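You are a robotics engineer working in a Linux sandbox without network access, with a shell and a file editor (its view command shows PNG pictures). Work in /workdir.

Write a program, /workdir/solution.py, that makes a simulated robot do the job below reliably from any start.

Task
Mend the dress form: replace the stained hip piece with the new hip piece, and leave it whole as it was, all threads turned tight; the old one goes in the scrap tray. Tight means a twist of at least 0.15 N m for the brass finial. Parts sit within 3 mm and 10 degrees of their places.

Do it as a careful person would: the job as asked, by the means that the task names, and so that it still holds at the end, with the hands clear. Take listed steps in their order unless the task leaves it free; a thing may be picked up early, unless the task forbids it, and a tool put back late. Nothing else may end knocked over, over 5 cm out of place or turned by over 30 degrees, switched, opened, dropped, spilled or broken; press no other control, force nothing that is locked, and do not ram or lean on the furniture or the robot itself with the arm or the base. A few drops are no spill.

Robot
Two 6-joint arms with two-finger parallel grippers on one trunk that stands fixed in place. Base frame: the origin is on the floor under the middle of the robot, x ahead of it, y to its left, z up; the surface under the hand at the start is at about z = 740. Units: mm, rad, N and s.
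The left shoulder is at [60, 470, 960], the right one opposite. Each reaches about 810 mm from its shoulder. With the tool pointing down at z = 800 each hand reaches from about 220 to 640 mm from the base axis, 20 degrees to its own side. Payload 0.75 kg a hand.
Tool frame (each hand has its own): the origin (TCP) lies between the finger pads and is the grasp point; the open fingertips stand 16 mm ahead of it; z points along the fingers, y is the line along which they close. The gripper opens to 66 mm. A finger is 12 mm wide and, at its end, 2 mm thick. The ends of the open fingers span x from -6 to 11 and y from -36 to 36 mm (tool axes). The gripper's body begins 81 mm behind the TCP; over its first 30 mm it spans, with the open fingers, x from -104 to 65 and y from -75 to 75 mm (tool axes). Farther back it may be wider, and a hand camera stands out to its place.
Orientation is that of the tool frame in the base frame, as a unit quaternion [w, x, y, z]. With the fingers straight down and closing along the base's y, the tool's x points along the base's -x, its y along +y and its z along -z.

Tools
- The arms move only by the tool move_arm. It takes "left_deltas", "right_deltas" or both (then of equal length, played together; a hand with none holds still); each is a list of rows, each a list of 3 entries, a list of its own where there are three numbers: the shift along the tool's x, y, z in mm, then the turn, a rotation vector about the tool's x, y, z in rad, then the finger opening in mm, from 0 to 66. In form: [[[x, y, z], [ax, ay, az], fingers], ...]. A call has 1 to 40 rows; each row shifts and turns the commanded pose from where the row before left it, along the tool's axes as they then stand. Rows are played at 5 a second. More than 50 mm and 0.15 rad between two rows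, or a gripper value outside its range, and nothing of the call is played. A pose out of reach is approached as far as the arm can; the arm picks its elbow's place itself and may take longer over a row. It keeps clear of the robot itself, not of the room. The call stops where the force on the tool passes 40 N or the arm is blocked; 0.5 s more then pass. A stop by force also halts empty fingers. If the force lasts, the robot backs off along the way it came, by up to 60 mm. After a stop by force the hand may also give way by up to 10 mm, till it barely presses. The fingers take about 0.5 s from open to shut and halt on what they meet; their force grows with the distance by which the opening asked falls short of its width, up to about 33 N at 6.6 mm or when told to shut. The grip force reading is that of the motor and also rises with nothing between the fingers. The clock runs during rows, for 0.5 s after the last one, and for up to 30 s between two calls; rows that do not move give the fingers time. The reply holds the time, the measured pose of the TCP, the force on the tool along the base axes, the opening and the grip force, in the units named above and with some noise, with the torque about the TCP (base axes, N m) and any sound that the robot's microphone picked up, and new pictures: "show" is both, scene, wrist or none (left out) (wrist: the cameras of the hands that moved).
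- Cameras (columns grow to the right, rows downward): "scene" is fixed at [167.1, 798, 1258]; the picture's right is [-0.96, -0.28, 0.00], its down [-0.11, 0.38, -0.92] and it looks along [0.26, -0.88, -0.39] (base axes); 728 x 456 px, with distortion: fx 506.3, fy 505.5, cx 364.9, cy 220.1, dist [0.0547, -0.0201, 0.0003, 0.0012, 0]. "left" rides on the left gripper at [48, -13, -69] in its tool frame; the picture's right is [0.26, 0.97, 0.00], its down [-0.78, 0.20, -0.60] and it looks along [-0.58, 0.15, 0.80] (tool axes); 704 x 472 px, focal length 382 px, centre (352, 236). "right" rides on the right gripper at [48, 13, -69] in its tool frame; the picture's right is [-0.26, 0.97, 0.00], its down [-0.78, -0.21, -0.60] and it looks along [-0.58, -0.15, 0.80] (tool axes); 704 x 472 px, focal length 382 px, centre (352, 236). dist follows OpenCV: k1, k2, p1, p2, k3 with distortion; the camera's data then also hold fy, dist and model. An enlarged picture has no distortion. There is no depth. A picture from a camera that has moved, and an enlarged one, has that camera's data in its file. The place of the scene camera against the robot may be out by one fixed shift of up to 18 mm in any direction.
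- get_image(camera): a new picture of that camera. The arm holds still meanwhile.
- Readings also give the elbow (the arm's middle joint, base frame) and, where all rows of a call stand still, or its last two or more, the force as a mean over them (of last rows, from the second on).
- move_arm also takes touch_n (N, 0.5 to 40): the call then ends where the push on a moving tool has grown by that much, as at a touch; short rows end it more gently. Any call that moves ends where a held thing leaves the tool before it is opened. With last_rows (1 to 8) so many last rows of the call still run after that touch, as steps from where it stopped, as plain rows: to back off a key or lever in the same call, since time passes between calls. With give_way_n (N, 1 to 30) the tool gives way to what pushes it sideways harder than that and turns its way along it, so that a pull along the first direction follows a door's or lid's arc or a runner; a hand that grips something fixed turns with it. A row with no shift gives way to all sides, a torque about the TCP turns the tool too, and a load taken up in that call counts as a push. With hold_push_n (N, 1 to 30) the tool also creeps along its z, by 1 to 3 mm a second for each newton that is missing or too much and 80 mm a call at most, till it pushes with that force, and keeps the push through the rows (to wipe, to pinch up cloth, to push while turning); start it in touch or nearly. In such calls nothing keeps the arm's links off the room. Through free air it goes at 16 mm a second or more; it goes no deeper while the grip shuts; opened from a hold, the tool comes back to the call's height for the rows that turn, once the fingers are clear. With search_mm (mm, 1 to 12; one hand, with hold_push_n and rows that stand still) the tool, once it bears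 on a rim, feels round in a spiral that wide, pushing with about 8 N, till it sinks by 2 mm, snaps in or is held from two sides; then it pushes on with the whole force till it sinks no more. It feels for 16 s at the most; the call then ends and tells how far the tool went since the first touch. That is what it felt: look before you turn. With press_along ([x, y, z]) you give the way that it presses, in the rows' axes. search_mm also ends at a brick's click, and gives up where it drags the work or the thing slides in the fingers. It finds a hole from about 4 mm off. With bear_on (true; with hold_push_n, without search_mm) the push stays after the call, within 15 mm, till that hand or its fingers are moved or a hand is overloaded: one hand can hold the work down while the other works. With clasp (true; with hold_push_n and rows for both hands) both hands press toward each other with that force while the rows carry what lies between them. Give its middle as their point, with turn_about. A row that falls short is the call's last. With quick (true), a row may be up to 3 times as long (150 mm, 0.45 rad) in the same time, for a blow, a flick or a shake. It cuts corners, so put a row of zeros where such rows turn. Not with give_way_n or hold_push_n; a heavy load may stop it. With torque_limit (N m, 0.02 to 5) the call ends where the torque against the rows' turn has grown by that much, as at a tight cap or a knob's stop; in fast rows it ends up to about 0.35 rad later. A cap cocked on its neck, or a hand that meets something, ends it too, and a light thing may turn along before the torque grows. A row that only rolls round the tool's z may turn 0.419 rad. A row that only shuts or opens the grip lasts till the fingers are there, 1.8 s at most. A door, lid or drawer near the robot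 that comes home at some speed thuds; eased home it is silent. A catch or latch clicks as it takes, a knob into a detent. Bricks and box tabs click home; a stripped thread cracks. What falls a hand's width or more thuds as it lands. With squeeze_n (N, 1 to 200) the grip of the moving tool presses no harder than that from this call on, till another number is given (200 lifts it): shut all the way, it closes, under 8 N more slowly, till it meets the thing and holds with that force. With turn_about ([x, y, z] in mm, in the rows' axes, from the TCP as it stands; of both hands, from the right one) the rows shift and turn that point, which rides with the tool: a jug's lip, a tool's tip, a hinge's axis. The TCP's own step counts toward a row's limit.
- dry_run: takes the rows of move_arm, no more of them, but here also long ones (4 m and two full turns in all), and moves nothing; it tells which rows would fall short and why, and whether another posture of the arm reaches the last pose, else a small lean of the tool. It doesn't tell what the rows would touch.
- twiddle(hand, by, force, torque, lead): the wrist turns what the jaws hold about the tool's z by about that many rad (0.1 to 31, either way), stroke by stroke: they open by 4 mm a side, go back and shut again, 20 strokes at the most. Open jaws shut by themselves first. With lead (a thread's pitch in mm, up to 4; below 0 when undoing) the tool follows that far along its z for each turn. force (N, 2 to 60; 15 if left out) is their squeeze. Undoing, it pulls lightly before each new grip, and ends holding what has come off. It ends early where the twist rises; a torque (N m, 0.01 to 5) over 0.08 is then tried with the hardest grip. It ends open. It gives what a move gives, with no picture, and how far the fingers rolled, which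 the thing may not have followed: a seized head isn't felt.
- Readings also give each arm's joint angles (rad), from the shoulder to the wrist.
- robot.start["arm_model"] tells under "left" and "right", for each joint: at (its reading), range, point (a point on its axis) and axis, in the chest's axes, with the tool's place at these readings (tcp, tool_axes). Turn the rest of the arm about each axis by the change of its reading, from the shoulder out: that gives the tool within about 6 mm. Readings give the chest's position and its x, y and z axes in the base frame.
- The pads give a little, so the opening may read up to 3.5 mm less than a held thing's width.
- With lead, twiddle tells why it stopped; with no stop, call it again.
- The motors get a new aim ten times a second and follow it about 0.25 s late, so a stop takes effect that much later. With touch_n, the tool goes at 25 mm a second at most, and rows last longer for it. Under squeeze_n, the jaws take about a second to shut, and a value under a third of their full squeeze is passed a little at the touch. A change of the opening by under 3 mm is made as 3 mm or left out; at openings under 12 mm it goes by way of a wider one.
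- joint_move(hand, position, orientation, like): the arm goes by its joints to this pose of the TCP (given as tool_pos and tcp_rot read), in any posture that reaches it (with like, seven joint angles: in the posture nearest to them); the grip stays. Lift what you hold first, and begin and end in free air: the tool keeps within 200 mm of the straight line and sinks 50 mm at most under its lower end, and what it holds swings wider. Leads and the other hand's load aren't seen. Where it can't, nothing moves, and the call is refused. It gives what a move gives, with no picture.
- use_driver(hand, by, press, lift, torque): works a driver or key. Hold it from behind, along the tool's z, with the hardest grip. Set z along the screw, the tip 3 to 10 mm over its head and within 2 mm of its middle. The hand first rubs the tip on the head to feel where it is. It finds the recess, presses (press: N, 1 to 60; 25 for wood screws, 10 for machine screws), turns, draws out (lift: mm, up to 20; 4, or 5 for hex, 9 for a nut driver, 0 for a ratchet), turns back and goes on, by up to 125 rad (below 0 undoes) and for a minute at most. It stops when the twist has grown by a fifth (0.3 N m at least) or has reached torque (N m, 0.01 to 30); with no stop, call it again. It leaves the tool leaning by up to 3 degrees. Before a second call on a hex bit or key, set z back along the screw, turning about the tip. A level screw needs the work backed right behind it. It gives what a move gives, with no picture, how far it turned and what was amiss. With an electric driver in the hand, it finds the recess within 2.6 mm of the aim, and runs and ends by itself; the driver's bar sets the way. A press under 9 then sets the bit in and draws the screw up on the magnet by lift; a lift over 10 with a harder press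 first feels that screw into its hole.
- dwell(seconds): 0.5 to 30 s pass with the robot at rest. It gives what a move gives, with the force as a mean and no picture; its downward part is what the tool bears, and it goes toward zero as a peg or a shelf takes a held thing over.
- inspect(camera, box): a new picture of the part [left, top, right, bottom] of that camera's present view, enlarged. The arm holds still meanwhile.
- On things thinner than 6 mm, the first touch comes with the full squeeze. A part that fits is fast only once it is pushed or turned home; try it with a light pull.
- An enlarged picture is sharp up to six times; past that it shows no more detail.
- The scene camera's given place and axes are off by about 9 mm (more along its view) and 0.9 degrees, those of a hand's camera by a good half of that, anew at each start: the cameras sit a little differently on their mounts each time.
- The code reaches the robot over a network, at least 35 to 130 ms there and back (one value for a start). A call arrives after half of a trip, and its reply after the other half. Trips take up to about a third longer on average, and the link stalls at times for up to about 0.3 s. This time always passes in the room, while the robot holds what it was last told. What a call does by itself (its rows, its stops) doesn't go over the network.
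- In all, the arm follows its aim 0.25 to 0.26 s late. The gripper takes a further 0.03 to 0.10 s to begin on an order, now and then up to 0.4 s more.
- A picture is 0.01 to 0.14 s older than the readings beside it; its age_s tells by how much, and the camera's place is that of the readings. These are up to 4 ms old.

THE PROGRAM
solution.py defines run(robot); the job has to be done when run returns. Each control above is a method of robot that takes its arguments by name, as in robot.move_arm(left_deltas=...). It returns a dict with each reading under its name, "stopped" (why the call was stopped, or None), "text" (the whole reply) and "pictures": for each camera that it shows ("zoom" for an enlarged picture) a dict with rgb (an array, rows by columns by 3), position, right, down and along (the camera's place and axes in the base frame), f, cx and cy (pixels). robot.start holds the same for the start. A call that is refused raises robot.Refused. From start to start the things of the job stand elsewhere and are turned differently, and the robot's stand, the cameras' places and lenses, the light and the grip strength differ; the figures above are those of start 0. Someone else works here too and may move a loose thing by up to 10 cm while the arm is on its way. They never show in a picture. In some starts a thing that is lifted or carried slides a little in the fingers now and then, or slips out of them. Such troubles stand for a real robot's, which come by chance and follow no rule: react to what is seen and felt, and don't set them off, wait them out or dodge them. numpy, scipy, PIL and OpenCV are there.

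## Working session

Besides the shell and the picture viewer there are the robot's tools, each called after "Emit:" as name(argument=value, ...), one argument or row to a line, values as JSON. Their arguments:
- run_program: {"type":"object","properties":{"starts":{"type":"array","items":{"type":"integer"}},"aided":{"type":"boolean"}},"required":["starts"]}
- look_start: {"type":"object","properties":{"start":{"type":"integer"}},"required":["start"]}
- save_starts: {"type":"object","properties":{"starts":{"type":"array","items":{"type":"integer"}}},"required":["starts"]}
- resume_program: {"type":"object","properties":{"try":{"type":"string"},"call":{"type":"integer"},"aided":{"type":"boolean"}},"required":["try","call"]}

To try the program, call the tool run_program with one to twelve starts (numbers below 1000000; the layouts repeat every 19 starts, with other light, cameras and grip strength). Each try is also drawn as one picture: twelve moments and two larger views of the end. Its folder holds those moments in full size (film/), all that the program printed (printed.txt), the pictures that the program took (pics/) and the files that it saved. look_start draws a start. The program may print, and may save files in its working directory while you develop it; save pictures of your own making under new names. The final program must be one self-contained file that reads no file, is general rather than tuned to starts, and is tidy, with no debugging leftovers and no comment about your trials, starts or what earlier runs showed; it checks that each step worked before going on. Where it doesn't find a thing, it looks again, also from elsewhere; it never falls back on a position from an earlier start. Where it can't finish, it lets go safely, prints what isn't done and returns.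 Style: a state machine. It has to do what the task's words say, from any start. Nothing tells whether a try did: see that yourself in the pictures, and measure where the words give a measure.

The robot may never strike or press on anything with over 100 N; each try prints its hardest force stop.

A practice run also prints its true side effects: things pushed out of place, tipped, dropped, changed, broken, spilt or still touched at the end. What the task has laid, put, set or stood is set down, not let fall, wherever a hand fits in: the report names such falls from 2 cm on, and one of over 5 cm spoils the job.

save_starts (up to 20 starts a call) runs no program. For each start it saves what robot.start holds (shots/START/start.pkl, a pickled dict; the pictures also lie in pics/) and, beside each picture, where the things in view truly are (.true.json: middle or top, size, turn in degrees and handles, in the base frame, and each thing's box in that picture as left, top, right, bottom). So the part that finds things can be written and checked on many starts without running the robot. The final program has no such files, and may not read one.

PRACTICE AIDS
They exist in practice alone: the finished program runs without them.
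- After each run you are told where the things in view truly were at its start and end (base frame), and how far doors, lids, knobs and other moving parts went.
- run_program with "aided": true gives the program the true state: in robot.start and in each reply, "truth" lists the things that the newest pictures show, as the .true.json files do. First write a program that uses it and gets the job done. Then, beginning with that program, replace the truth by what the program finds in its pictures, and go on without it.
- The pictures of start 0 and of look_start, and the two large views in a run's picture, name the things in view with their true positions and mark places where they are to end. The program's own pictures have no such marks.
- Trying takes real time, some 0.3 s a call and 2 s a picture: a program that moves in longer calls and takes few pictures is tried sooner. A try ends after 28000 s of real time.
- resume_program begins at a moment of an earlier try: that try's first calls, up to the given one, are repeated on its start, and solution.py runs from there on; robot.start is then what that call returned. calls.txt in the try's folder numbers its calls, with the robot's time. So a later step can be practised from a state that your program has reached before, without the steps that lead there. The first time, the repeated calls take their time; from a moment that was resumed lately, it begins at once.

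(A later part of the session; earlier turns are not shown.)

```bash
cd /workdir; cat src/i_hands.py
```

```text
# ---------------------------------------------------------- handling parts

class Hands:
    """Takes parts, sets them down and threads them on the post."""

    def __init__(self, scene):
        self.scene, self.rig = scene, scene.rig
        self.grip, self.fumbles = None, 0

    def glance(self, arm, part, shift, turn):
        """Corrects a part's pose, or that of the form it sits on, by the arm's own camera."""
        doubt = part.doubt(shift, shift / 2, turn / 2, turn)
        if part in self.scene.stack:
            doubt = spread(shift, shift / 4, 0, turn * bool(part.shape.period))
        view = arm.close_up(cube(part.middle, part.shape.radius + 8 + shift))
        self.scene.fit({part: doubt}, [view], 2 * shift, OWN_EYE)

    def lookout(self, access):
        """Where the hand would come down lower than a loose part is tall, joint angles for a look from farther off."""
        chain, space = access.arm.chain, self.scene.space(access.arm)
        backed = chain.true_pose(access.backed)
        if not self.scene.on_post(access.place):
            for distance in (70, 45):
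                path = trace(chain, between(backed, backed.backed(distance), 25), access.backed, 0.06)
                if path and space.clearance(path[-1], access.grip.opening) > 10:
                    return path[-1:]
        return []

    def take(self, part, access):
        scene, arm, grip = self.scene, access.arm, access.grip
        turn = (part.pose.inv() @ access.place).yaw()

        def at_part():
            return part.pose.spun(turn) @ grip.pose

        scene.go_home(self.rig.other(arm))
        arm.jaws = grip.opening
        for q in self.lookout(access) + [access.backed]:
            scene.go(arm, q)
            self.glance(arm, part, 4.0, 4.0)
        arm.settle(at_part().backed(grip.backoff), within=2.0, tries=2)
        arm.glide(at_part(), step=8)
        self.glance(arm, part, 2.0, 2.0)
        arm.settle(at_part(), within=1.2, focus=Grip.PAD, tries=4)
        arm.set_jaws(0, squeeze_n=Grip.SQUEEZE)
        if abs(arm.opening - grip.width) > 3 + 0.1 * grip.width:
            raise Lost(part)
        self.hold(arm, part, part.pose.spun(turn), grip)
        self.lift(arm)
        self.check_hold(arm)

    def hold(self, arm, part, pose, grip):
        self.scene.stack.pop(part, None)
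        part.pose, self.grip, self.fumbles = pose, grip, 0
        arm.hold(part)

    def lift(self, arm):
        """Straight up, off the post or off the table."""
        goal = arm.tool.raised(self.scene.rise(arm.held.pose))
        arm.glide(goal, step=5, free=False)
        if arm.tool.p[2] < goal.p[2] - 12:
            raise Trouble(f"the {arm.held.name} doesn't come up")

    def still_holds(self, arm):
        return arm.jaws == 0 and arm.opening > 0.6 * self.grip.width

    def check_hold(self, arm):
        """Finds how the part lies in the fingers now, for it may have slid or swung."""
        part, scene = arm.held, self.scene
        if not self.still_holds(arm):
            raise Lost(part)
        view = arm.close_up(cube(part.middle, part.shape.radius + 14))
        pads, across, found = arm.tool(Grip.PAD), arm.tool.R[:, 1], []
        sinking = unit(across * across[2] - UP)
        for slide, swing in itertools.product((0, 5, -5, 11), np.radians((0, 8, -8, 17, -17, 28, -28))):
            slip = Pose(pads + slide * sinking, rot_exp(swing * across)) @ Pose(-pads)
            guess = copy.copy(part)
            guess.pose = slip @ part.pose
            fit = Fit({guess: guess.doubt(3, 3, 4, 5)}, [view], scene.others(part), 6, OWN_EYE)
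            found.append((fit.score(guess) - (0.08 if found else 0.0), fit.pose(guess)))
            if found[-1][0] > SEEN + 0.2:
                break
        score, pose = max(found, key=lambda hit: hit[0])
        if score < SEEN:
            raise Lost(part)
        scene.put(part, pose)

    def holds_well(self, arm):
        """After trouble: tells whether the part shows in the fingers and this hold hasn't failed too often."""
        self.fumbles += 1
        try:
            self.check_hold(arm)
        except Lost:
            return False
        return self.fumbles < 3

    def sink(self, arm, goal, step=2):
        """Down to a pose, pushing lightly if the tool lags; tells whether it got there."""
        for lead in (0, 3, 6):
            arm.glide(goal.raised(-lead), step=step, free=False)
            gap = arm.tool.p[2] - goal.p[2]
            if gap < 1.5 or gap + lead > 8:
                break
        return gap < 1.5

    def lower(self, arm, goal):
        """Down till the part bears on what is under it."""
        self.sink(arm, goal.raised(-1.5))
        arm.relax()

    def release(self, arm):
        arm.held = None
        arm.set_jaws(self.grip.opening)
        self.draw_back(arm, self.grip.backoff)

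    def draw_back(self, arm, distance):
        """Back along the fingers, as much of the distance as the arm can."""
        paths = (trace(arm.chain, between(arm.tool, arm.tool.backed(share * distance), 8), arm.q, 0.0)
                 for share in (1.0, 0.75, 0.5, 0.3, 0.15))
        with contextlib.suppress(OutOfReach):
            arm.follow(next(filter(None, paths), [arm.q]), free=False)

    def set_down(self, access):
        scene, arm, part = self.scene, access.arm, access.arm.held
        scene.go_home(self.rig.other(arm))
        scene.go(arm, access.lifted)
        if scene.in_tray(part.at(access.place)):
            self.check_tray(self.rig.other(arm))
        self.check_hold(arm)
        goal = access.place @ arm.carry.inv()
        arm.glide(goal.raised(7), step=6)
        arm.settle(goal.raised(7), within=2.5, tries=2)
        self.lower(arm, goal)
        self.release(arm)
        part.pose = access.place.shifted((part.pose.p - access.place.p) * [1, 1, 0])
        self.glance(arm, part, 4.0, 5.0)

    def abandon(self, arm):
        """Sets down by touch alone what the hand holds."""
        if arm.held:
            access = Reach(self.scene, arm.held).way_to_park(arm, self.grip)
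            self.scene.go_home(self.rig.other(arm))
            self.scene.go(arm, access.lifted)
            goal = access.place @ arm.carry.inv()
            for above in range(40, -20, -4):
                if not self.sink(arm, goal.raised(above)):
                    break
            arm.relax()
            self.release(arm)

    def check_tray(self, watcher):
        tray, before = self.scene.tray, self.scene.tray.corners
        views = self.scene.look_round(watcher, tray.middle, 150, 380, 35, 1)
        self.scene.fit({tray: spread(3, 0.1, 0, 1.5)}, views, 8)
        if np.abs(tray.corners - before).max() > 6:
            raise Trouble("the scrap tray has moved")

    def thread(self, access):
        """Puts the part on the post while the other hand's camera watches."""
        scene, arm, part = self.scene, access.arm, access.arm.held
        watcher, turn = self.rig.other(arm), (scene.stand.pose.inv() @ access.place).yaw()

        def at(height):
            return scene.stand.pose.raised(height).spun(turn) @ arm.carry.inv()

        def watch():
            points = np.r_[part.corners, [part.pose.p - 35 * UP]]
            view = watcher.close_up(cube(points[:, None], 8))
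            scene.fit({part: part.doubt(1.0, 1.0, 1.5, 1.5), scene.stand: spread(0.5, 0.5, 0, 0.3)}, [view], 4)

        def line_up(above):
            for _ in range(3):
                arm.settle(at(above), within=0.6, focus=arm.carry.p, weights=(1, 1, 0.3, 25, 25, 10), tries=4)
                watch()
                if np.linalg.norm((part.pose.p - scene.stand.pose.p)[:2]) < 0.9:
                    break

        scene.go_home(watcher)
        scene.go(arm, access.lifted)
        self.check_hold(arm)
        size = part.shape.height / 2 + 40
        views = scene.look_round(watcher, scene.stand.pose([0, 0, POST_TOP - 25 + size]), size, 190, 8, 2)
        scene.fit({part: part.doubt(3, 3, 3, 3), scene.stand: spread(4, 2, 0, 3)}, views, 8)
        arm.glide(at(STUD_TOP + 6), step=5)
        if part.entry < STUD_TOP:
            arm.glide(at(part.entry + 5), step=4, free=False)
        line_up(part.entry + 5)
        steps = [part.entry - 6] + [z for z in (POST_TOP - 8, 160, 120, 80) if part.rest + 5 < z < part.entry]
        misses = 0
        while steps:
            if self.sink(arm, at(steps[0]), step=2 if steps[0] > 190 else 4):
                steps.pop(0)
                continue
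            misses += 1
            if misses > 5:
                raise Trouble(f"the {part.name} doesn't go on the post")
            arm.glide(at(scene.height(part) + 6), step=2, free=False)
            watch()
            line_up(scene.height(part))
        if scene.height(part) > part.rest + 8:
            arm.glide(at(part.rest + 4), step=4, free=False)
        self.lower(arm, at(part.rest))
        if scene.height(part) > part.rest + 2.5:
            self.view_seat(part, watcher)
        if scene.height(part) > part.rest + 2.5:
            raise Trouble(f"the {part.name} sticks on the post")
        self.release(arm)
        self.view_seat(part, watcher)

    def view_seat(self, part, arm):
        """Finds from the side how a part sits on what is under it."""
        scene = self.scene
        try:
            views = scene.look_round(arm, part.middle - 10 * UP, part.shape.radius + 20, 190, 12, 1)
            scene.stack.pop(part, None)
            if part is scene.bust and self.rig.other(arm).held is not part:
                scene.tell_sides(part, views, part.doubt(1.5, 3, 2, 4))
            scene.fit({part: part.doubt(1.5, 3, 2, 4), scene.stand: spread(2, 1, 0, 2)}, views, 6)
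        finally:
            if self.rig.other(arm).held is not part:
                scene.mount(part)

    def find_on_post(self, part):
        """Tells whether a part is down on the post."""
        scene = self.scene
        arm = scene.nearer(scene.stand.pose.p)
        turn = np.pi * (np.cos(part.pose.yaw() - scene.stand.pose.yaw()) < 0)
        scene.go_home(self.rig.other(arm))
        for height in dict.fromkeys((scene.stack.get(part, part.rest), part.rest, part.seat)):
            part.pose = scene.stand.pose.raised(height).spun(turn)
            with contextlib.suppress(Lost):
                self.view_seat(part, arm)
                return True
            scene.stack.pop(part, None)
        return False

    def seek(self, body):
        """Finds a lost thing again. A part that was over the post may have slid down it."""
        scene = self.scene
        if scene.carrier(body) is scene.stand:
            scene.search(scene.stand)
            body = max(scene.stack, key=scene.stack.get, default=None)
        if body and not (isinstance(body, Part) and scene.on_post(body.pose) and self.find_on_post(body)):
            scene.search(body)

    def get_clear(self, arm):
        """After trouble: lifts what is still held, unless it is seated; else opens and draws back."""
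        scene, part = self.scene, arm.held
        if part and self.still_holds(arm) and not scene.seated(part):
            if scene.space(arm).clearance(arm.q, arm.opening, arm.load) < 12:
                self.lift(arm)
            return
        arm.held = None
        if part:
            scene.mount(part)
        if arm.jaws == 0:
            arm.relax()
            arm.set_jaws(min(arm.opening + 22, OPEN) if arm.opening > 12 else 45)
        if scene.space(arm).clearance(arm.q, arm.opening) < 20:
            self.draw_back(arm, 60)


# -------------------------------------------------------- turning the finial

TIGHT, TIGHTENED_TO = 0.15, 0.22
PITCH, HARDEST = 1.0, 200


class Wrench:
    """One hand steadies the stand while the other turns the finial, stroke by stroke."""

    SPREAD_JAWS, PRESS = 30.0, 22.0
    CLEAR_JAWS, WIDTH, PADS_AT, BEAR_DOWN = 38.0, 24.0, 16.5, 5.0

    def __init__(self, hands):
        self.hands, self.scene, self.finial = hands, hands.scene, hands.scene.finial
        self.arm = self.scene.nearer(self.scene.stand.pose.p)
        self.helper = self.scene.rig.other(self.arm)
        self.height = self.scene.stack[self.finial]
        self.azimuth = self.low = self.high = self.natural = heading(self.scene.stand.pose.p - self.arm.chain.shoulder)
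        self.grip = self.anchor = self.stance = self.pressed_at = None
        self.views = []

    def __enter__(self):
        scene, arm = self.scene, self.arm
        scene.go_home(arm)
        self.steady()
        backed = self.choose_sweep()
        arm.jaws = self.CLEAR_JAWS
        scene.go(arm, backed)
        self.look()
        self.measure(4.0)
        arm.settle(self.pose(self.azimuth).backed(30), within=2.0, tries=2)
        arm.glide(self.pose(self.azimuth), step=6)
        return self

    def __exit__(self, trouble, *_):
        if trouble is None:
            if not self.arm.held:
                self.swing(self.natural)
                self.hands.draw_back(self.arm, 30)
            self.ease_off(70)

    def on_base(self, azimuth, dip):
        """The tool pose with both fingertips on the stand's base."""
        R = aim(azimuth, dip)
        return Pose(self.scene.stand.pose.p - 43 * level(azimuth) + 17 * UP - R @ [9, 0, 15.5], R)

    def steady(self):
        """Picks the side from which the helping hand comes, and puts it on the base."""
        scene, helper = self.scene, self.helper
        space, options = scene.space(helper), []
        natural = heading(scene.stand.pose.p - helper.chain.shoulder)
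        for off, dip in itertools.product(range(-70, 71, 10), (31, 35)):
            above = self.on_base(natural + off, dip).raised(10)
            for _, q in helper.chain.postures([above]):
                back = trace(helper.chain, between(above, above.backed(70), 25), q, 0.06)
                gap = min(space.clearance(step, self.SPREAD_JAWS) for step in [q] + back) if back else 0
                if gap > 3:
                    cost = awkwardness(q) + awkwardness(back[-1]) + abs(off) + 15 * max(12 - gap, 0)
                    options.append((cost, (natural + off, dip), back[-1]))
        if not options:
            raise Trouble("no hand can steady the stand")
        _, self.stance, backed = min(options, key=lambda option: option[0])
        helper.jaws = self.SPREAD_JAWS
        scene.go(helper, backed, show=True)
        scene.fit({scene.stand: spread(4, 1, 0, 2)}, [helper.look()], 8)
        self.press()

    def press(self):
        helper, touching = self.helper, self.on_base(*self.stance)
        helper.glide(touching.raised(10), step=8)
        helper.settle(touching.raised(10), within=2.0, tries=2)
        helper.glide(touching, step=3, free=False)
        helper.follow(helper.line(touching, 2), free=False, push=-self.PRESS * UP)
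        self.pressed_at = self.scene.stand.pose.p

    def ease_off(self, distance):
        self.helper.relax()
        self.helper.glide(self.helper.tool.raised(4), step=2, free=False)
        self.hands.draw_back(self.helper, distance)

    def axes(self, azimuth, height):
        return Pose(self.scene.stand.pose([0, 0, height]), rot_z(np.radians(azimuth)))

    def pose(self, azimuth):
        return self.axes(azimuth, self.height) @ self.anchor

    def choose_sweep(self):
        """Picks the grip and the azimuths between which the hand swings; returns joint angles to start from."""
        chain, space = self.arm.chain, self.scene.space(self.arm, [self.finial])

        def posture(pose):
            found = [q for _, q in chain.postures([pose]) if q[4] > 0.3 and q[2] > 0.5 and abs(q[5]) < 1.9]
            return found[0] if found and space.clearance(found[0], self.CLEAR_JAWS) > 3 else None

        def works(grip, azimuth, *heights):
            return all(posture(self.axes(azimuth, z) @ grip.pose) is not None for z in heights)

        def limit(grip, step):
            azimuth = self.azimuth
            while works(grip, azimuth + step, self.finial.seat, STUD_TOP + 7):
                azimuth += step
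            return azimuth

        grips = [Grip(self.PADS_AT, 0, dip, self.WIDTH) for dip in (90, 80, 72, 62)]
        sweeps = [(grip, limit(grip, -10), limit(grip, 10)) for grip in grips
                  if works(grip, self.azimuth, STUD_TOP + HOVER)]
        if not sweeps:
            raise Trouble("the finial is out of reach")
        self.grip, self.low, self.high = max(sweeps, key=lambda s: min(s[2] - s[1], 170) + 2 * s[0].dip)
        self.anchor = self.grip.pose
        return posture(self.pose(self.azimuth).backed(30))

    def look(self):
        self.views = self.views[-1:] + [self.arm.close_up(cube(self.finial.pose.p, 32))]

    def measure(self, shift=2.5):
        """Finds the form, and then its axis by the finial alone, for the ring and the bust have play."""
        scene, finial = self.scene, self.finial
        rise = 1.0 if len(self.views) > 1 else 0.3
        scene.fit({scene.stand: spread(shift, rise, 0, 1.5)}, self.views, 2 * shift, OWN_EYE)
        alone = Fit({finial: spread(1, rise, 0.5, 0)}, self.views, (), 2.0, OWN_EYE)
        if alone.score(finial) > SEEN:
            scene.put(scene.stand, scene.stand.pose.shifted((alone.pose(finial).p - finial.pose.p) * [1, 1, 0]))

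    def swing(self, azimuth, **options):
        """Round the finial, or with it: then the hand follows the thread and bears down a little."""
        turning = self.arm.jaws == 0 and not self.arm.held
        if turning:
            self.height += (azimuth - self.azimuth) / 360 * PITCH
            self.height = self.scene.stack[self.finial] = np.clip(self.height, self.finial.seat, self.finial.rest)
            self.scene.put(self.scene.stand, self.scene.stand.pose)
        count = int(abs(azimuth - self.azimuth) / 7) + 1
        poses = [self.pose(a) for a in np.linspace(self.azimuth, azimuth, count + 1)[1:]]
        path = trace(self.arm.chain, poses, self.arm.q)
        if path is None:
            raise Trouble("the hand can't swing round the finial")
        self.azimuth = azimuth
        self.arm.follow(path, free=not turning, push=-self.BEAR_DOWN * turning * UP, **options)

    def grasp(self, azimuth):
        self.swing(azimuth)
        self.look()
        self.measure()
        if np.linalg.norm((self.scene.stand.pose.p - self.pressed_at)[:2]) > 6:
            self.ease_off(16)
            self.press()
            self.look()
            self.measure()
        self.arm.settle(self.pose(azimuth), within=1.0, focus=Grip.PAD, weights=(1, 1, 0.5, 22, 22, 10), tries=3)
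        self.arm.set_jaws(0, squeeze_n=HARDEST)
        if abs(self.arm.opening - self.WIDTH) > 4:
            raise Trouble("the fingers miss the finial")
        self.anchor = self.axes(azimuth, self.height).inv() @ self.arm.tool

    def let_go(self):
        self.arm.relax()
        self.arm.set_jaws(self.CLEAR_JAWS)
        self.anchor = self.grip.pose
        self.look()

    def comes_up(self):
        """A light pull tells whether the thread has let go; if so the hand now holds the finial."""
        before = self.arm.tool
        self.arm.glide(before.raised(8), step=3, free=False)
        if self.arm.tool.p[2] < before.p[2] + 3.5:
            self.arm.glide(before, step=3, free=False)
            return False
        self.hands.hold(self.arm, self.finial, self.arm.tool @ before.inv() @ self.finial.pose, self.grip)
        return True

    def unscrew(self):
        """Turns the finial till it is free, and lifts it off."""
        turns_left = (self.finial.rest - self.height) / PITCH + 0.35
        while turns_left > -6:
            self.grasp(self.low)
            if turns_left < (self.natural - self.low) / 360:
                self.swing(self.natural)
                if self.comes_up():
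                    self.hands.lift(self.arm)
                    return
            self.swing(self.high)
            self.let_go()
            turns_left -= (self.high - self.low) / 360
        raise Trouble("the finial doesn't come loose")

    def tighten(self):
        """Turns till the twist is there or the pads keep slipping; returns the twist beyond the wrist's friction."""
        readings, twist, firm = [], 0.0, 0
        for _ in range(int(14 * 360 / (self.high - self.low))):
            self.grasp(self.high)
            recent = [0.0] * 4
            while self.azimuth > self.low + 1 and twist < TIGHTENED_TO and firm < 30:
                self.swing(max(self.azimuth - (5 if max(recent[-3:]) > 0.09 else 25), self.low), relax=False)
                readings.append(-self.arm.twist / np.sin(np.radians(self.grip.dip)))
                recent.append(readings[-1] - np.clip(np.median(readings), 0.0, 0.07))
                twist = max(twist, np.percentile(recent[-9:], 75))
                firm += min(recent[-2:]) > 0.11
            self.let_go()
            if twist >= TIGHTENED_TO or firm >= 30:
                break
        return twist
```

```bash
cd /workdir; cat src/h_reach.py; cat src/e_plan.py
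```

```text
# -------------------------------------------------- choosing arms and grips

REGRIP = 250.0  # what it costs to set a part down and take it anew


class Access:
    """How a hand gets at a part in some place: joint angles at the part, backed off from it and with it lifted."""

    def __init__(self, arm, grip, place, q, cost):
        self.arm, self.grip, self.place, self.q, self.cost = arm, grip, place, q, cost
        self.backed = self.lifted = None

    def __lt__(self, other):
        return self.cost < other.cost

    def examine(self, space, rise):
        """Tells whether the ways in and up are free, and adds to the cost where they are narrow or awkward."""
        chain, grip, tool = self.arm.chain, self.grip, self.place @ self.grip.pose
        back = trace(chain, between(tool, tool.backed(grip.backoff), 25), self.q, 0.06)
        up = trace(chain, between(tool, tool.raised(rise), 35), self.q, 0.06)
        if back is None or up is None or min(chain.wrist_bend(q) for q in (self.q, *back, *up)) < 0.15:
            return False
        gap = np.inf
        for q, opening in [(q, grip.opening) for q in (self.q, *back[::-1])] + [(q, grip.width) for q in up]:
            gap = min(gap, space.clearance(q, opening))
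            if gap < 0.5:
                return False
        self.backed, self.lifted = back[-1], up[-1]
        self.cost += 2 * max(10 - gap, 0) ** 2 + max(map(awkwardness, back + up))
        return True


class Stopovers:
    """Places on the table at which a part is taken anew in one of some holds, each with what the way on costs."""

    def __init__(self, reach, holds, places):
        self.reach, self.holds, self.least = reach, holds, {}
        self.penalties = {place: REGRIP + penalty / 3 for place, penalty in places}
        for (arm, grip), cost in holds.items():
            for k, q in arm.chain.postures([place @ grip.pose for place, _ in places]):
                place = places[k][0]
                way_on = self.penalties[place] + grip.penalty + awkwardness(q) + cost
                self.least[place] = min(self.least.get(place, np.inf), way_on)

    @functools.lru_cache(maxsize=None)
    def surcharge(self, place):
        """What the way on costs beyond the least, once the things round it are reckoned with."""
        up = self.reach.best(self.holds, [(place, self.penalties[place])])
        return up.cost + self.holds[up.arm, up.grip] - self.least[place] if up else np.inf

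    def better(self, hold, cost, way):
        """The cheapest way by a stopover with its cost, if it beats the given one."""
        for down in itertools.islice(self.reach.accesses([hold], list(self.least.items()), cost), 200):
            if down.cost >= cost:
                break
            if down.cost + self.surcharge(down.place) < cost:
                cost, way = down.cost + self.surcharge(down.place), down
        return cost, way


class Reach:
    """Finds arms and grips that take a part to where it is wanted, if need be by way of the table.

    With a whim, the costs are shaken up by that much, so that what has failed isn't chosen again and again.
    """

    def __init__(self, scene, part, whim=0.0):
        self.scene, self.part, self.whim = scene, part, whim
        self.spaces = {arm: scene.space(arm, [part], other_home=True) for arm in scene.rig.arms}
        self.holds = list(itertools.product(scene.rig.arms, part.grips))

    def goals(self):
        """The places, each with a penalty, to which the part has to go next."""
        scene, part = self.scene, self.part
        if part is scene.old:
            return self.tray_places()
        if part is not scene.due():
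            return self.free_places
        return [(scene.stand.pose.raised(part.rest).spun(turn), 0.0) for turn in part.turns()]

    def tray_places(self):
        shape, places, offsets = self.part.shape, [], range(-48, 49, 12)
        attitudes = [np.eye(3), *self.part.lies, rot_y(np.pi)]
        for R, x, y, turn in itertools.product(attitudes, offsets, offsets, range(0, 360, 15)):
            inside = shape.resting(rot_z(np.radians(turn)) @ R, 4.0).shifted([x, y, 0.0])
            room = 82 - np.abs(inside(shape.corners)[:, :2]).max()
            if room > 7:
                penalty = 10 * max(15 - room, 0) + np.hypot(x, y) + 6 * REGRIP * (inside.tilt() > 1)
                places.append((self.scene.tray.pose @ inside, penalty))
        return places

    def spots(self, radius):
        """Points on the table with room round them, off the lanes on which a hand comes at the hip pieces."""
        scene = self.scene
        spots = np.array([(x, y, scene.floor) for x in range(250, 560, 38) for y in range(-456, 457, 38)])
        taken = np.concatenate([b.pose(b.shape.skin) for b in scene.bodies if b is not self.part])
        inland = np.minimum(spots[:, :2] - scene.table_top[0], scene.table_top[1] - spots[:, :2]).min(1)
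        room = np.minimum(KDTree(taken[:, :2]).query(spots[:, :2])[0], inland - 10) - radius
        penalty = 3 * np.maximum(100 - room, 0) + (room < 35) * 6 * REGRIP
        penalty += 0.3 * np.linalg.norm(spots - scene.stand.pose.p, axis=1)
        for body in {scene.stand, scene.new} - {self.part}:
            ends = body.pose([(-280, 0, 0), (280, 0, 0)])
            penalty += 3 * np.maximum(130 - from_segment(spots[:, :2], *ends[:, :2]), 0)
        return list(zip(spots[room > 12], penalty[room > 12]))

    def free_places(self):
        spots = self.spots(np.abs(self.part.shape.corners[:, :2]).max())
        return [(Pose(spot, rot_z(turn)), cost) for spot, cost in spots for turn in np.radians(range(0, 360, 24))]

    def lying_places(self):
        shape = self.part.shape
        lies = [shape.resting(rot_z(turn) @ R, 0.0) for R in self.part.lies for turn in np.radians(range(0, 360, 30))]
        return [(lie.shifted(spot), cost) for spot, cost in self.spots(shape.radius)[::2] for lie in lies]

    def accesses(self, holds, places, limit=np.inf):
        """The workable ways to have the part at one of the places in one of the holds, the cheapest first."""
        queue = []
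        for arm, grip in holds:
            for k, q in arm.chain.postures([place @ grip.pose for place, _ in places]):
                place, penalty = places[k]
                askew = abs(place.R[2] @ grip.pose.R[:, 1])
                cost = grip.penalty + penalty + 400 * askew + awkwardness(q) + 0.03 * travel(arm.q, q)
                queue.append(Access(arm, grip, place, q, cost + self.whim * random.random()))
        heapq.heapify(queue)
        while queue and queue[0].cost < limit:
            access = heapq.heappop(queue)
            if access.backed is not None:
                yield access
            elif access.examine(self.spaces[access.arm], self.scene.rise(access.place)):
                heapq.heappush(queue, access)

    def best(self, holds, places, limit=np.inf):
        return next(self.accesses(holds, places, limit), None)

    def standing(self):
        """Stopovers for a few of the holds in which the part gets to a goal."""
        found = {}
        for access in itertools.islice(self.accesses(self.holds, self.goals[::len(self.goals) // 150 + 1]), 60):
            found.setdefault((access.arm, access.grip), access.cost)
        return Stopovers(self, dict(itertools.islice(found.items(), 10)), self.free_places)

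    def lying(self):
        """Stopovers at which a part that has fallen over can be stood up."""
        costs = {hold: self.onward(hold)[0] + 6 * REGRIP for hold in self.holds if hold[1].stands_up}
        return Stopovers(self, {hold: cost for hold, cost in costs.items() if cost < np.inf}, self.lying_places)

    def onward(self, hold, limit=np.inf):
        """The cost and the way to a goal, or to a place from which another hold gets the part on."""
        way = self.best([hold], self.goals, limit)
        cost = way.cost if way else limit
        if cost > 3 * REGRIP and self.goals is not self.free_places:
            cost, way = self.standing.better(hold, cost, way)
        if cost > 16 * REGRIP and hold[1].dip < 25:
            cost, way = self.lying.better(hold, cost, way)
        return cost, way

    def way_to_take(self):
        """The cheapest access from which the part gets to a goal; None where there is none."""
        least, best, tried = np.inf, None, set()
        for access in self.accesses(self.holds, [(self.part.pose.spun(turn), 0.0) for turn in self.part.turns()]):
            if access.cost >= least:
                break
            hold = access.arm, access.grip
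            if hold not in tried:
                tried.add(hold)
                cost, way = self.onward(hold, least - access.cost)
                if way:
                    least, best = access.cost + cost, access
        return best

    def way_to_put(self, arm, grip):
        return self.onward((arm, grip.as_held(arm.carry)))[1] or self.way_to_park(arm, grip)

    def way_to_park(self, arm, grip):
        hold = arm, grip.as_held(arm.carry)
        access = self.best([hold], self.free_places) or self.best([hold], self.lying_places)
        if access is None:
            raise Trouble(f"there is no place to put the {self.part.name}")
        return access


# ------------------------------------------------------- clearance and paths

BENCH = box((-400, 175), (-900, 900), (0, 835))
LINK_RADIUS, PEDESTAL_RADIUS = 42.0, 85.0
JOINT_LEVERS = np.array([450.0, 450.0, 400.0, 130.0, 220.0, 110.0])


def padded(points, pad):
    return np.c_[points, np.full(len(points), pad)]


def pedestal_and_upper_arm(chain, q):
    return np.r_[padded(np.linspace(chain.shoulder - 110 * UP, chain.shoulder - 30 * UP, 3), PEDESTAL_RADIUS),
                 padded(np.linspace(chain.shoulder, chain.links(q)[0], 10), LINK_RADIUS)]


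def arm_points(chain, q, opening):
    """An arm as an obstacle."""
    elbow, wrist, _, _ = chain.links(q + chain.faults[:6])
    return np.r_[pedestal_and_upper_arm(chain, q + chain.faults[:6]),
                 padded(np.linspace(elbow, wrist, 12), LINK_RADIUS),
                 padded(chain.true_pose(q)(thinned(hand_shape(round(opening), True).skin, 18.0)), 10.0)]


class Space:
    """What an arm has to keep clear of: the table, the robot's bench and points that are padded to balls."""

    FAR, MARGIN, ALTITUDE = 60.0, 25.0, 105.0  # on its way the hand stays that high, over any loose part
    HOUSING_MARGIN = 4.0
    FINGER_LEEWAY = 5.0  # the fingertips may come that much nearer to the table

    def __init__(self, chain, floor, balls):
        self.chain, self.floor = chain, floor
        self.points, self.pads = balls[:, :3], balls[:, 3]

    def clearance(self, q, opening, load=None):
        """The least gap round the arm, and round a load whose pose is given in tool axes."""
        tool, hand = self.chain.true_pose(q), hand_shape(round(opening), True)
        elbow, wrist, _, _ = self.chain.links(q + self.chain.faults[:6])
        own = pedestal_and_upper_arm(self.chain, q)
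        points = tool.inv()(np.r_[self.points, own[:, :3]])
        near = np.linalg.norm(points - hand.middle, axis=1) < hand.radius + 2 * self.FAR
        points, pads = points[near], np.r_[self.pads, own[:, 3]][near]
        gaps = [self.FAR, BENCH.distance(np.linspace(elbow, wrist, 6)).min() - LINK_RADIUS,
                (from_segment(self.points, elbow, wrist) - self.pads).min(initial=np.inf) - LINK_RADIUS]
        for k, solid in enumerate(hand.solids):
            margin, leeway = (0.0, self.FINGER_LEEWAY) if k < 2 else (self.HOUSING_MARGIN, 0.0)
            gaps += [self._above_ground(tool(solid.corners)) + leeway - margin,
                     (solid.distance(points) - pads).min(initial=np.inf) - margin]
        if load:
            near = np.linalg.norm(points - load.middle, axis=1) < load.shape.radius + 2 * self.FAR
            gaps += [self._above_ground((tool @ load.pose)(load.shape.corners)),
                     (load.distance(points[near]) - pads[near]).min(initial=np.inf)]
        return min(gaps)

    def _above_ground(self, corners):
        return min(corners[:, 2].min() - self.floor, BENCH.distance(corners).min())

    def blocks(self, eye, target):
        return (from_segment(self.points, eye, target) < self.pads + 4).any()

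    def route(self, start, goal, opening, load=None):
        """Joint waypoints that lead freely from start to goal, if need be narrowly; None where none are found."""
        return self._route(start, goal, opening, load, 1.0) or self._route(start, goal, opening, load, 0.4)

    def _route(self, start, goal, opening, load, care):
        def room(q):
            tool = self.chain.true_pose(q)
            corners = [tool(hand_shape(round(opening), True).corners)] + ([tool(load.corners)] if load else [])
            return np.array([self.clearance(q, opening, load), min(c[:, 2].min() for c in corners) - TABLE_Z])

        def free(q):
            near_ends = [gaps + care ** 2 * np.array([0.12, 0.2]) * travel(q, end) for end, gaps in ends]
            return (room(q) >= np.min([(care * self.MARGIN, self.ALTITUDE), *near_ends], axis=0)).all()

        @functools.lru_cache(maxsize=None)
        def joined(i, j):
            steps = np.linspace(nodes[i], nodes[j], int(travel(nodes[i], nodes[j]) / 25 / care) + 3)[1:-1]
            return all(free(q) for k in (2, 0, 3, 1) for q in steps[k::4])

        nodes = [start, goal]
        ends = [(end, room(end) - 2.0) for end in nodes]
        for more in self._detours(start, goal):
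            nodes += [q for q in more if within_limits(q) and free(q)]
            costs = np.array([[travel(a, b) + 60 for b in nodes] for a in nodes])
            for _ in range(60):
                before = sparse.csgraph.dijkstra(costs, indices=1, return_predecessors=True)[1]
                if before[0] < 0:
                    break
                way = [0]
                while way[-1] != 1:
                    way.append(before[way[-1]])
                blocked = next((leg for leg in zip(way, way[1:]) if not joined(*sorted(leg))), None)
                if blocked is None:
                    return [nodes[i] for i in way[1:]]
                costs[blocked] = costs[blocked[::-1]] = 0
        return None

    def _detours(self, start, goal):
        """Batches of waypoints, from the obvious to the random."""
        yield []
        chain, dice = self.chain, np.random.default_rng(0)
        ends = [(chain.true_pose(q), q) for q in (start, goal)]
        yield [chain.joints_for([pose.backed(back).raised(rise)], chain.bend(q))[0] for pose, q in ends
               for back, rise in ((0, 50), (50, 0), (0, 130), (70, 110), (0, 240), (90, 260))]
        for _ in range(3):
            yield [start + share * (goal - start) + dice.normal([0, -0.7, -0.25, 0, 0, 0], 0.85) * scatter
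                   for share, scatter in [(0, 0.2), (1, 0.2)] * 4 + [(dice.random(), 0.42) for _ in range(16)]]


def travel(a, b):
    """About how far the hand goes between two sets of joint angles, in mm."""
    return np.linalg.norm((b - a) * JOINT_LEVERS)


def between(a, b, step):
    """Poses on the straight line after a up to b, about so many mm apart."""
    way = a.to(b)
    count = int(max(np.linalg.norm(way[:3]), 150 * np.linalg.norm(way[3:])) / step) + 1
    steps = np.outer(np.arange(1, count + 1) / count, way)
    return [Pose(p, R) for p, R in zip(a.p + steps[:, :3], rot_exp(steps[:, 3:]) @ a.R)]


def trace(chain, poses, start, margin=0.02):
    """Joint path through poses that lie close together; None where there is none."""
    path = chain.joints_for(poses, chain.bend(start))
    smooth = (np.abs(np.diff([start, *path], axis=0)) < 0.8).all()
    return list(path) if smooth and within_limits(path, margin).all() else None


def eased(a, b, chain, pace=1.0):
    """Steps from a to b in joint space that start and end gently."""
    _, _, p, R = chain.links(np.linspace(a, b, 9))
    shift = np.linalg.norm(np.diff(p, axis=0), axis=1).max() / 40
    turn = np.linalg.norm(rot_log(R[1:] @ R[:-1].transpose(0, 2, 1)), axis=1).max() / 0.13
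    count = int(max(8 * shift, 8 * turn, np.abs(b - a).max() / 0.25) / pace) + 1
    speeds = np.r_[0.5, np.ones(count - 1), 0.45, 0.15] if count > 1 else np.array([0.75, 0.25])
    return list(a + np.outer(np.cumsum(speeds) / speeds.sum(), b - a))
```

```bash
cd /workdir; cat src/g_scene.py
```

```text
# ------------------------------------------------------------------ the scene

# Postures of the left arm, high over the table; the right arm mirrors them.
HOME = np.array([0.0, -0.51, 1.87, 0.0, 1.5, 0.3])
SURVEY = np.array([[0.0, -0.51, 1.87, 0.22, 1.64, 1.34], [0.28, 0.47, 0.82, -0.83, 1.69, -2.09],
                   [0.09, -0.19, 1.53, -0.74, 1.94, -0.53], [-1.0, -0.14, 1.66, 0.07, 1.47, -1.24],
                   [-1.14, 0.08, 1.43, 0.8, 1.92, 0.79], [-1.04, -0.14, 1.6, 0.37, 0.95, 2.47],
                   [-0.39, 0.11, 1.41, 0.08, 1.35, 2.46], [-0.29, -0.64, 2.0, 0.35, 1.37, 1.5]])
WORK_AREA = np.array([(160.0, -650.0), (800.0, 650.0)])
HOVER, LIFT = 28.0, 50.0  # a part's height over the stud, and over the table, when it is carried off
SEEN, CLEARLY_SEEN = 0.3, 0.55  # shares of a thing's marks that lie on edges
GATES = (80, 40, 16, 6, 2)  # px by which matched picture points may be off, as the calibration gets better
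OWN_EYE = 0.25  # a hand is that much surer of its own camera's place than of the other's


class Lost(Trouble):
    """A thing is not where it was thought to be."""

    def __init__(self, body):
        super().__init__(f"the {body.name} is not where it was")
        self.body = body


class Hopeless(Trouble):
    """Trying again is unlikely to help."""


class Part(Body):
    """A piece of the form, with heights of its foot over the stand's.

    It has to find its way on at entry, slides down to rest, and belongs at seat.
    Toppled, it lies turned one way or the other by one of the falls.
    """

    def __init__(self, name, shape, grips, falls, entry, rest, seat=None):
        super().__init__(name, shape)
        self.grips, self.entry, self.rest, self.seat = grips, entry, rest, seat or rest
        self.lies = [rot_exp(side * np.radians(fall)) for fall in falls for side in (1, -1)]

    def turns(self):
        """The turns after which it looks the same."""
        return np.arange(0, 6.28, max(self.shape.period, np.pi / 12))

    def doubt(self, shift, rise, tilt, yaw):
        """The turn of a round part on its end doesn't show, and is left alone."""
        return spread(shift, rise, tilt, yaw if self.shape.period or abs(self.pose.R[2, 2]) < 0.85 else 0.0)


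class Grip:
    """A tool pose in a part's axes, with the width between the pads and how little it is liked."""

    PAD, SQUEEZE = np.array([1.5, 0.0, 10.0]), 28.0

    def __init__(self, height, azimuth, dip, width, penalty=0.0):
        R = aim(azimuth, dip)
        self.pose = Pose(height * UP - R @ self.PAD, R)
        self.dip, self.width, self.penalty = dip, width, penalty
        self.stands_up = azimuth % 90 == 0 and 25 < dip < 56
        self.opening = min(width + 20.0, OPEN)
        self.backoff = 45.0 if width < 35 else 75.0

    def as_held(self, carry):
        grip = copy.copy(self)
        grip.pose = carry.inv()
        return grip


def grips_of(*kinds):
    """Each kind gives the pads' height on the part, their width there, azimuths, dips and a penalty."""
    return [Grip(height, azimuth, dip, width, penalty + 10 * k)
            for height, width, azimuths, dips, penalty in kinds for azimuth in azimuths for k, dip in enumerate(dips)]


# Grips that a part's symmetry repeats are listed once. The dearer ones are for parts that have fallen over.
FALLEN, UPENDED = (33, 50, 15, -5, -25, -48), (-58, -66, -90, -147)
HIP_GRIPS = grips_of((30, 53, [0], (33, 28, 39), 0), (48, 46, [0], (20, 47, 14, 53), 60),
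                     (38, 50, [0], (60, 75, 90), 40), (30, 53, [0], FALLEN[2:], 900), (20, 56, [0], UPENDED, 900),
                     (56, 60, [90], FALLEN, 1000), (56, 58, [68, 112], FALLEN, 1100))
BUST_GRIPS = grips_of((13, 43, [0, 180], (38, 44), 0), (13, 44, [0, 180], (51, 58), 100),
                      (13, 43, [0, 180], FALLEN, 900), (13, 61, [90, 270], FALLEN, 1000),
                      (13, 60, [68, 112, 248, 292], FALLEN, 1100))
RING_GRIPS = grips_of((8, 30.5, [90], [90], 0), (9.3, 30.5, [90], [72], 10), (10, 30.5, [90], [62], 30),
                      (5, 30.5, [90], FALLEN, 1000), (2, 30.5, [90], UPENDED[:3], 1000))
FINIAL_GRIPS = grips_of((16.5, 24, [90], (90, 72, 62), 0), (16.5, 24, [90], (*FALLEN, *UPENDED, -135), 400))


def mirrored(arm, q):
    return q * np.where([1, 0, 0, 1, 0, 1], arm.chain.side, 1.0)


def awkwardness(q):
    """A cost for postures near a joint's limit, a straight elbow or a straight wrist."""
    room = np.minimum(q - JOINT_LOW, JOINT_HIGH - q)
    return 300 * (np.maximum(0.3 - room, 0).sum() + max(0.7 - q[2], 0) / 2 + 2 * max(0.45 - abs(q[4]), 0))


class Scene:
    """What is known of the things on the table, and the moves and looks that keep it known."""

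    def __init__(self, rig):
        self.rig, self.floor, self.table_top = rig, TABLE_Z, None
        hip = hip_shape()
        self.stand, self.leaflet = Body("stand", stand_shape()), Body("leaflet", leaflet_shape())
        self.tray, self.board = Body("scrap tray", tray_shape()), Body("spare part board", board_shape())
        self.old, self.new = (Part(name, hip, HIP_GRIPS, [(99, 0, 0), (0, 106, 0)], STUD_TOP, 48.0)
                              for name in ("stained hip piece", "new hip piece"))
        self.bust = Part("bust piece", bust_shape(), BUST_GRIPS, [(90, 0, 0)], STUD_TOP, 110.0)
        self.ring = Part("neck ring", ring_shape(), RING_GRIPS, [(90, 0, 0)], POST_TOP, 198.0)
        self.finial = Part("finial", finial_shape(), FINIAL_GRIPS, [(90, 0, 0)], STUD_TOP, 214.0, 208.0)
        self.stack = {part: part.seat for part in (self.old, self.bust, self.ring, self.finial)}
        self.bodies = [self.leaflet, self.stand, self.tray, self.board, self.new, *self.stack]

    # ---- what is where

    def carrier(self, body):
        """The stand and the parts that are seated on it count as one."""
        return self.stand if body in self.stack else body

    def whole(self, body):
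        """The body as pictures show it."""
        if self.carrier(body) is not self.stand:
            return body
        layers = [(self.stand.shape, 0.0)] + [(part.shape, round(2 * z) / 2) for part, z in self.stack.items()]
        return Body(self.stand.name, stacked(*layers), self.stand.pose)

    def others(self, *bodies):
        apart = [self.carrier(body) for body in bodies]
        return [self.whole(b) for b in self.bodies if b.pose and b not in apart and b not in self.stack]

    def put(self, body, pose):
        if self.carrier(body) is self.stand:
            self.stand.pose = pose
            for part, z in self.stack.items():
                part.pose = pose and pose.raised(z)
            return
        body.pose = pose
        for arm in self.rig.arms:
            if arm.held is body:
                arm.hold(body)

    def on_post(self, pose):
        x, y, z = self.stand.pose.inv()(pose.p)
        return np.hypot(x, y) < 12 and z > 40

    def rise(self, pose):
        """How far a part has to be lifted from there before it can be carried."""
        return max(self.stand.pose.p[2] + STUD_TOP + HOVER - pose.p[2], 0.0) if self.on_post(pose) else LIFT

    def height(self, part):
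        return part.pose.p[2] - self.stand.pose.p[2]

    def seated(self, part):
        """Whether a part is all the way down on the post, and the right way round."""
        turned = part.shape.period and abs(wrap(part.pose.yaw() - self.stand.pose.yaw(), part.shape.period)) > 0.5
        return self.on_post(part.pose) and -4 < self.height(part) - part.seat < part.rest - part.seat + 3 and not turned

    def mount(self, part):
        """Counts a part to the form if it is seated."""
        if self.seated(part):
            self.stack[part] = np.clip(self.height(part), part.seat, part.rest)
            self.put(self.stand, self.stand.pose)

    def due(self):
        """The part that goes on the post next; none before the stained one is in the tray."""
        waiting = [part for part in (self.new, self.bust, self.ring, self.finial) if part not in self.stack]
        return waiting[0] if waiting and self.in_tray(self.old) else None

    def in_tray(self, part):
        corners = self.tray.pose.inv()(part.corners)
        return np.abs(corners[:, :2]).max() < 86 and corners[:, 2].min() < 9

    # ---- getting about

    def space(self, arm, without=(), other_home=False):
        other = self.rig.other(arm)
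        balls = [arm_points(other.chain, mirrored(other, HOME) if other_home else other.q, other.opening)]
        balls += [padded(b.pose(b.shape.skin), 0.0) for b in self.bodies if b.pose and b not in (*without, arm.held)]
        unseen = max((b.shape.height + 12 for b in self.bodies if b.pose is None), default=0.0)
        return Space(arm.chain, self.floor + unseen, np.concatenate(balls))

    def route(self, arm, q):
        return self.space(arm).route(arm.q, q, max(arm.opening, arm.jaws), arm.load)

    def go(self, arm, q, show=False):
        for _ in range(3):
            way = self.route(arm, q)
            if way is None:
                raise Trouble(f"the {arm.hand} arm finds no free way")
            legs = zip([arm.q, *way], way)
            with contextlib.suppress(OutOfReach):
                arm.follow([q for a, b in legs for q in eased(a, b, arm.chain, 0.6 if arm.held else 1.0)], show=show)
            if travel(arm.q, q) < 20:
                return
        raise Trouble(f"the {arm.hand} arm doesn't get where it should")

    def go_home(self, arm):
        """If the way is barred, the other arm goes first."""
        for mover in (arm, self.rig.other(arm), arm):
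            home = mirrored(mover, HOME)
            if travel(mover.q, home) > 20 and self.route(mover, home):
                self.go(mover, home)
            if travel(arm.q, mirrored(arm, HOME)) <= 20:
                return
        raise Trouble(f"the {arm.hand} arm can't get out of the way")

    def nearer(self, point):
        """The nearer of the free arms."""
        return min(self.rig.arms, key=lambda arm: (bool(arm.held), np.linalg.norm(point - arm.chain.shoulder)))

    # ---- looking

    def survey(self):
        """Pictures of the whole table from both hands."""
        views = []
        for arm in self.rig.arms:
            self.go_home(self.rig.other(arm))
            for q in SURVEY:
                self.go(arm, mirrored(arm, q), show=True)
                views.append(arm.look())
        return views

    def vantage(self, arm, target, size, distance, elevation, unlike=(), apart=60.0):
        """Takes the camera to a free view of a ball round the target, some degrees apart from earlier eyes."""
        options, sights = [], [unit(target - eye) for eye in unlike]
        for dip, roll in itertools.product((elevation, min(elevation + 20, 70)), (0, 75, -75)):
            looking = arm.chain.looking(dip, roll)
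            tries = [(aim(azimuth, dip)[:, 2], Pose(R=rot_z(np.radians(azimuth))) @ looking, farther)
                     for azimuth in range(0, 360, 15) for farther in (0, 60, 140)]
            poses = [pose.shifted(target - (distance + farther) * way) for way, pose, farther in tries]
            for k, q in arm.chain.postures(poses):
                way, _, farther = tries[k]
                alike = sum(max(apart - np.degrees(np.arccos(min(abs(way @ sight), 1))), 0) for sight in sights)
                cost = 3 * farther + 6 * (dip - elevation) + 25 * alike + awkwardness(q) + 0.25 * travel(arm.q, q)
                options.append((cost, target - (distance + farther) * way, q))
        space = self.space(arm)
        for _, eye, q in sorted(options, key=lambda option: option[0]):
            if (space.clearance(q, OPEN) > 22 and not space.blocks(eye, target + size * unit(eye - target))
                    and space.route(arm.q, q, OPEN)):
                arm.jaws = OPEN
                return self.go(arm, q, show=True)
        raise Trouble(f"the {arm.hand} arm finds no place to look from")

    def look_round(self, arm, target, size, distance, elevation, count, apart=60.0, enlarged=True):
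        views = []
        for _ in range(count):
            self.vantage(arm, target, size, distance, elevation, [v.camera.p for v in views], apart)
            views.append(arm.close_up(cube(target, size)) if enlarged else arm.look())
        return views

    def fit(self, spreads, views, reach, view_spread=1.0):
        """Moves the bodies to where the views show them. The first must be seen; the others may be hidden."""
        wholes = {body: self.whole(body) for body in spreads}
        fit = Fit({wholes[body]: spreads[body] for body in spreads}, views, self.others(*spreads), reach, view_spread)
        for k, (body, whole) in enumerate(wholes.items()):
            if fit.score(whole) < SEEN and (k == 0 or fit.in_sight(whole)):
                raise Lost(body)
        for body, whole in wholes.items():
            self.put(body, fit.pose(whole))

    def attitudes(self, body):
        """Groups of ways in which a thing may rest: the likeliest first, and for a part all others at the end."""
        shape = self.whole(body).shape
        step = np.clip(20 / shape.radius, 0.13, 0.35)

        def turns(period, step):
            return rot_z(np.arange(0, max(period, step), step))

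        def turned(period, lies, heights=(0,)):
            return [shape.resting(yaw @ R, self.floor + z)
                    for R, z, yaw in itertools.product(lies, heights, turns(period, step))]

        if not isinstance(self.whole(body), Part):
            return [turned(shape.period, [np.eye(3)])]
        leaning = [rot_exp(0.26 * level(azimuth)) for azimuth in range(0, 360, 60)]
        anyhow = [rot_y(tilt) @ spin for tilt in np.radians(range(20, 180, 20))
                  for spin in turns(shape.period, 0.35 / np.sin(tilt))]
        return [turned(shape.period, [np.eye(3)], (0, 12)) + turned(shape.period, leaning),
                turned(shape.period or np.pi, body.lies, (0, 10)) + turned(shape.period, [rot_y(np.pi)], (0, 12)),
                turned(2 * np.pi, anyhow, [2])]

    def find(self, body, views, around=None, within=170.0):
        """Searches the views for a thing, round a place or all over the table; tells whether it is there."""
        area = WORK_AREA if around is None else (around[:2] - within, around[:2] + within)
        shape, others = self.whole(body).shape, self.others(body)
        loose = isinstance(self.whole(body), Part)
        cover = [other for other in others if not (loose and other in (self.tray, self.board))]
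        doubt = spread(6, 5, 7, 12) if loose else spread(10, 2, 0, 10)
        taken = [other.middle for other in others if isinstance(other, Part)]
        attitudes, hits = self.attitudes(body), []

        def guesses():
            yield [body.pose] if body.pose else []
            for group in attitudes[:2]:
                yield scan(shape, group, area, views, cover)
            places = np.array([pose(shape.middle) for _, pose in hits])
            for k, place in enumerate(places[:4] if attitudes[2:] else ()):
                if np.linalg.norm(places[:k] - place, axis=1).min(initial=np.inf) > 20:
                    near = place - shape.radius / 2, place + shape.radius / 2
                    yield scan(shape, attitudes[2], near, views, cover, places=1, each=5)

        for poses in guesses():
            for guess in (Body(body.name, shape, pose) for pose in poses):
                fit = Fit({guess: doubt}, views, others, np.clip(shape.radius / 8, 6, 25))
                if all(np.linalg.norm(fit.pose(guess)(shape.middle) - place) > 20 for place in taken):
                    hits.append((fit.score(guess), fit.pose(guess)))
            hits.sort(key=lambda hit: -hit[0])
            if hits and hits[0][0] > CLEARLY_SEEN:
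                break
        if not hits or hits[0][0] < SEEN:
            return False
        self.put(body, hits[0][1])
        return True

    def locate(self, body):
        """Takes a close look at a thing from two sides, which also settles how a loose part lies."""
        whole = self.whole(body)
        arm = self.nearer(whole.middle)
        self.go_home(self.rig.other(arm))
        views = self.look_round(arm, whole.middle, 10 + 1.1 * whole.shape.radius, 280, 45, 2)
        if not isinstance(whole, Part):
            self.fit({body: spread(5, 2, 0, 6)}, views, 8)
        elif not self.find(body, views, whole.middle, whole.shape.radius):
            raise Lost(body)
        elif body in (self.bust, self.ring):
            self.tell_sides(body, views, spread(3, 3, 4, 4))

    def search(self, body):
        """Looks for a thing round its last place, then all over the table, then in each quarter of it."""
        before = body.pose
        places = [np.r_[before.p[:2], self.floor]] if before else []
        places += [None] + [np.array([x, y, self.floor]) for y in (130, -130, 390, -390) for x in (300, 500)]
        try:
            for place in places:
                self.put(body, None)
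                if self.find(body, self.views_of(place), place):
                    if body is self.stand and before and np.cos(body.pose.yaw() - before.yaw()) < 0:
                        self.put(body, body.pose.spun(np.pi))
                    with contextlib.suppress(Lost):
                        return self.locate(body)
            raise Hopeless(f"the {body.name} is nowhere to be seen")
        finally:
            self.put(body, body.pose or before)

    def views_of(self, place):
        """Pictures of the table round a place or, with none given, of all of it."""
        if place is None:
            return self.survey()
        arm = self.nearer(place)
        self.go_home(self.rig.other(arm))
        return self.look_round(arm, place, 130, 330, 55, 4, 30, enlarged=False)

    def explore(self):
        """Calibrates the arms and finds all things."""
        calibration, views = Calibration(arm.chain for arm in self.rig.arms), []

        def calibrate(more, gates):
            views.extend(more)
            for view in more:
                calibration.add(view)
            return calibration.solve(gates)

        views_at_start = [arm.look() for arm in self.rig.arms]
        if calibrate(views_at_start + self.survey(), GATES) < 150 and calibrate(self.survey(), GATES) < 150:
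            raise Trouble("the pictures show too little to calibrate the arms")
        for body in (self.leaflet, self.stand, self.tray, self.board, self.new):
            near = self.board.pose.p if body is self.new else None
            if not self.find(body, views, near, 135):
                self.search(body)
        close = []
        for arm in self.rig.arms:
            self.go_home(self.rig.other(arm))
            close += self.look_round(arm, self.whole(self.stand).middle, 70, 260, 12, 4, 22, enlarged=False)
        calibrate(close, GATES[-3:])
        self.tell_sides(self.stand, close, spread(5, 3, 0, 6))
        self.floor = self.stand.pose.p[2]
        for body in (self.leaflet, self.tray, self.board):
            body.pose = body.pose.raised(self.floor - body.pose.p[2])
            self.fit({body: spread(5, 0.1, 0, 2)}, views, 8)
        self.fit({self.new: spread(5, 3, 2, 2)}, views, 8)
        self.find_table(views)

    def find_table(self, views):
        """The lowest and highest x and y of the top: what all fits of its edges agree on, and all that bears things."""
        shape, others, tops = table_shape(), self.others(), []
        for pose in scan(shape, [Pose(self.floor * UP)], ((450, -250), (780, 250)), views, others):
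            guess = Body("table", shape, pose)
            fit = Fit({guess: spread(10, 0.1, 0, 1)}, views, others, 20)
            if fit.score(guess) > 0.7 * SEEN:
                tops.append(guess.at(fit.pose(guess)).corners[:, :2])
        sure = [body.corners[:, :2] for body in (self.stand, self.tray, self.board)]
        if tops:
            sure.append([np.max([top.min(0) for top in tops], axis=0), np.min([top.max(0) for top in tops], axis=0)])
        self.table_top = np.concatenate(sure).min(0), np.concatenate(sure).max(0)

    def tell_sides(self, body, views, doubt):
        """The bust and the form look much the same from behind, the ring from below: keeps the better of both fits."""
        whole, found = self.whole(body), []
        over = Pose(whole.shape.height * UP, rot_y(np.pi)) if whole is self.ring else Pose().spun(np.pi)
        for guess in (whole.at(whole.pose), whole.at(whole.pose @ over)):
            fit = Fit({guess: doubt}, views, self.others(body), min(whole.shape.radius / 5, 8))
            found.append((fit.score(guess), fit.pose(guess)))
        score, pose = max(found, key=lambda hit: hit[0])
        if score < SEEN:
            raise Lost(body)
        self.put(body, pose)
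```

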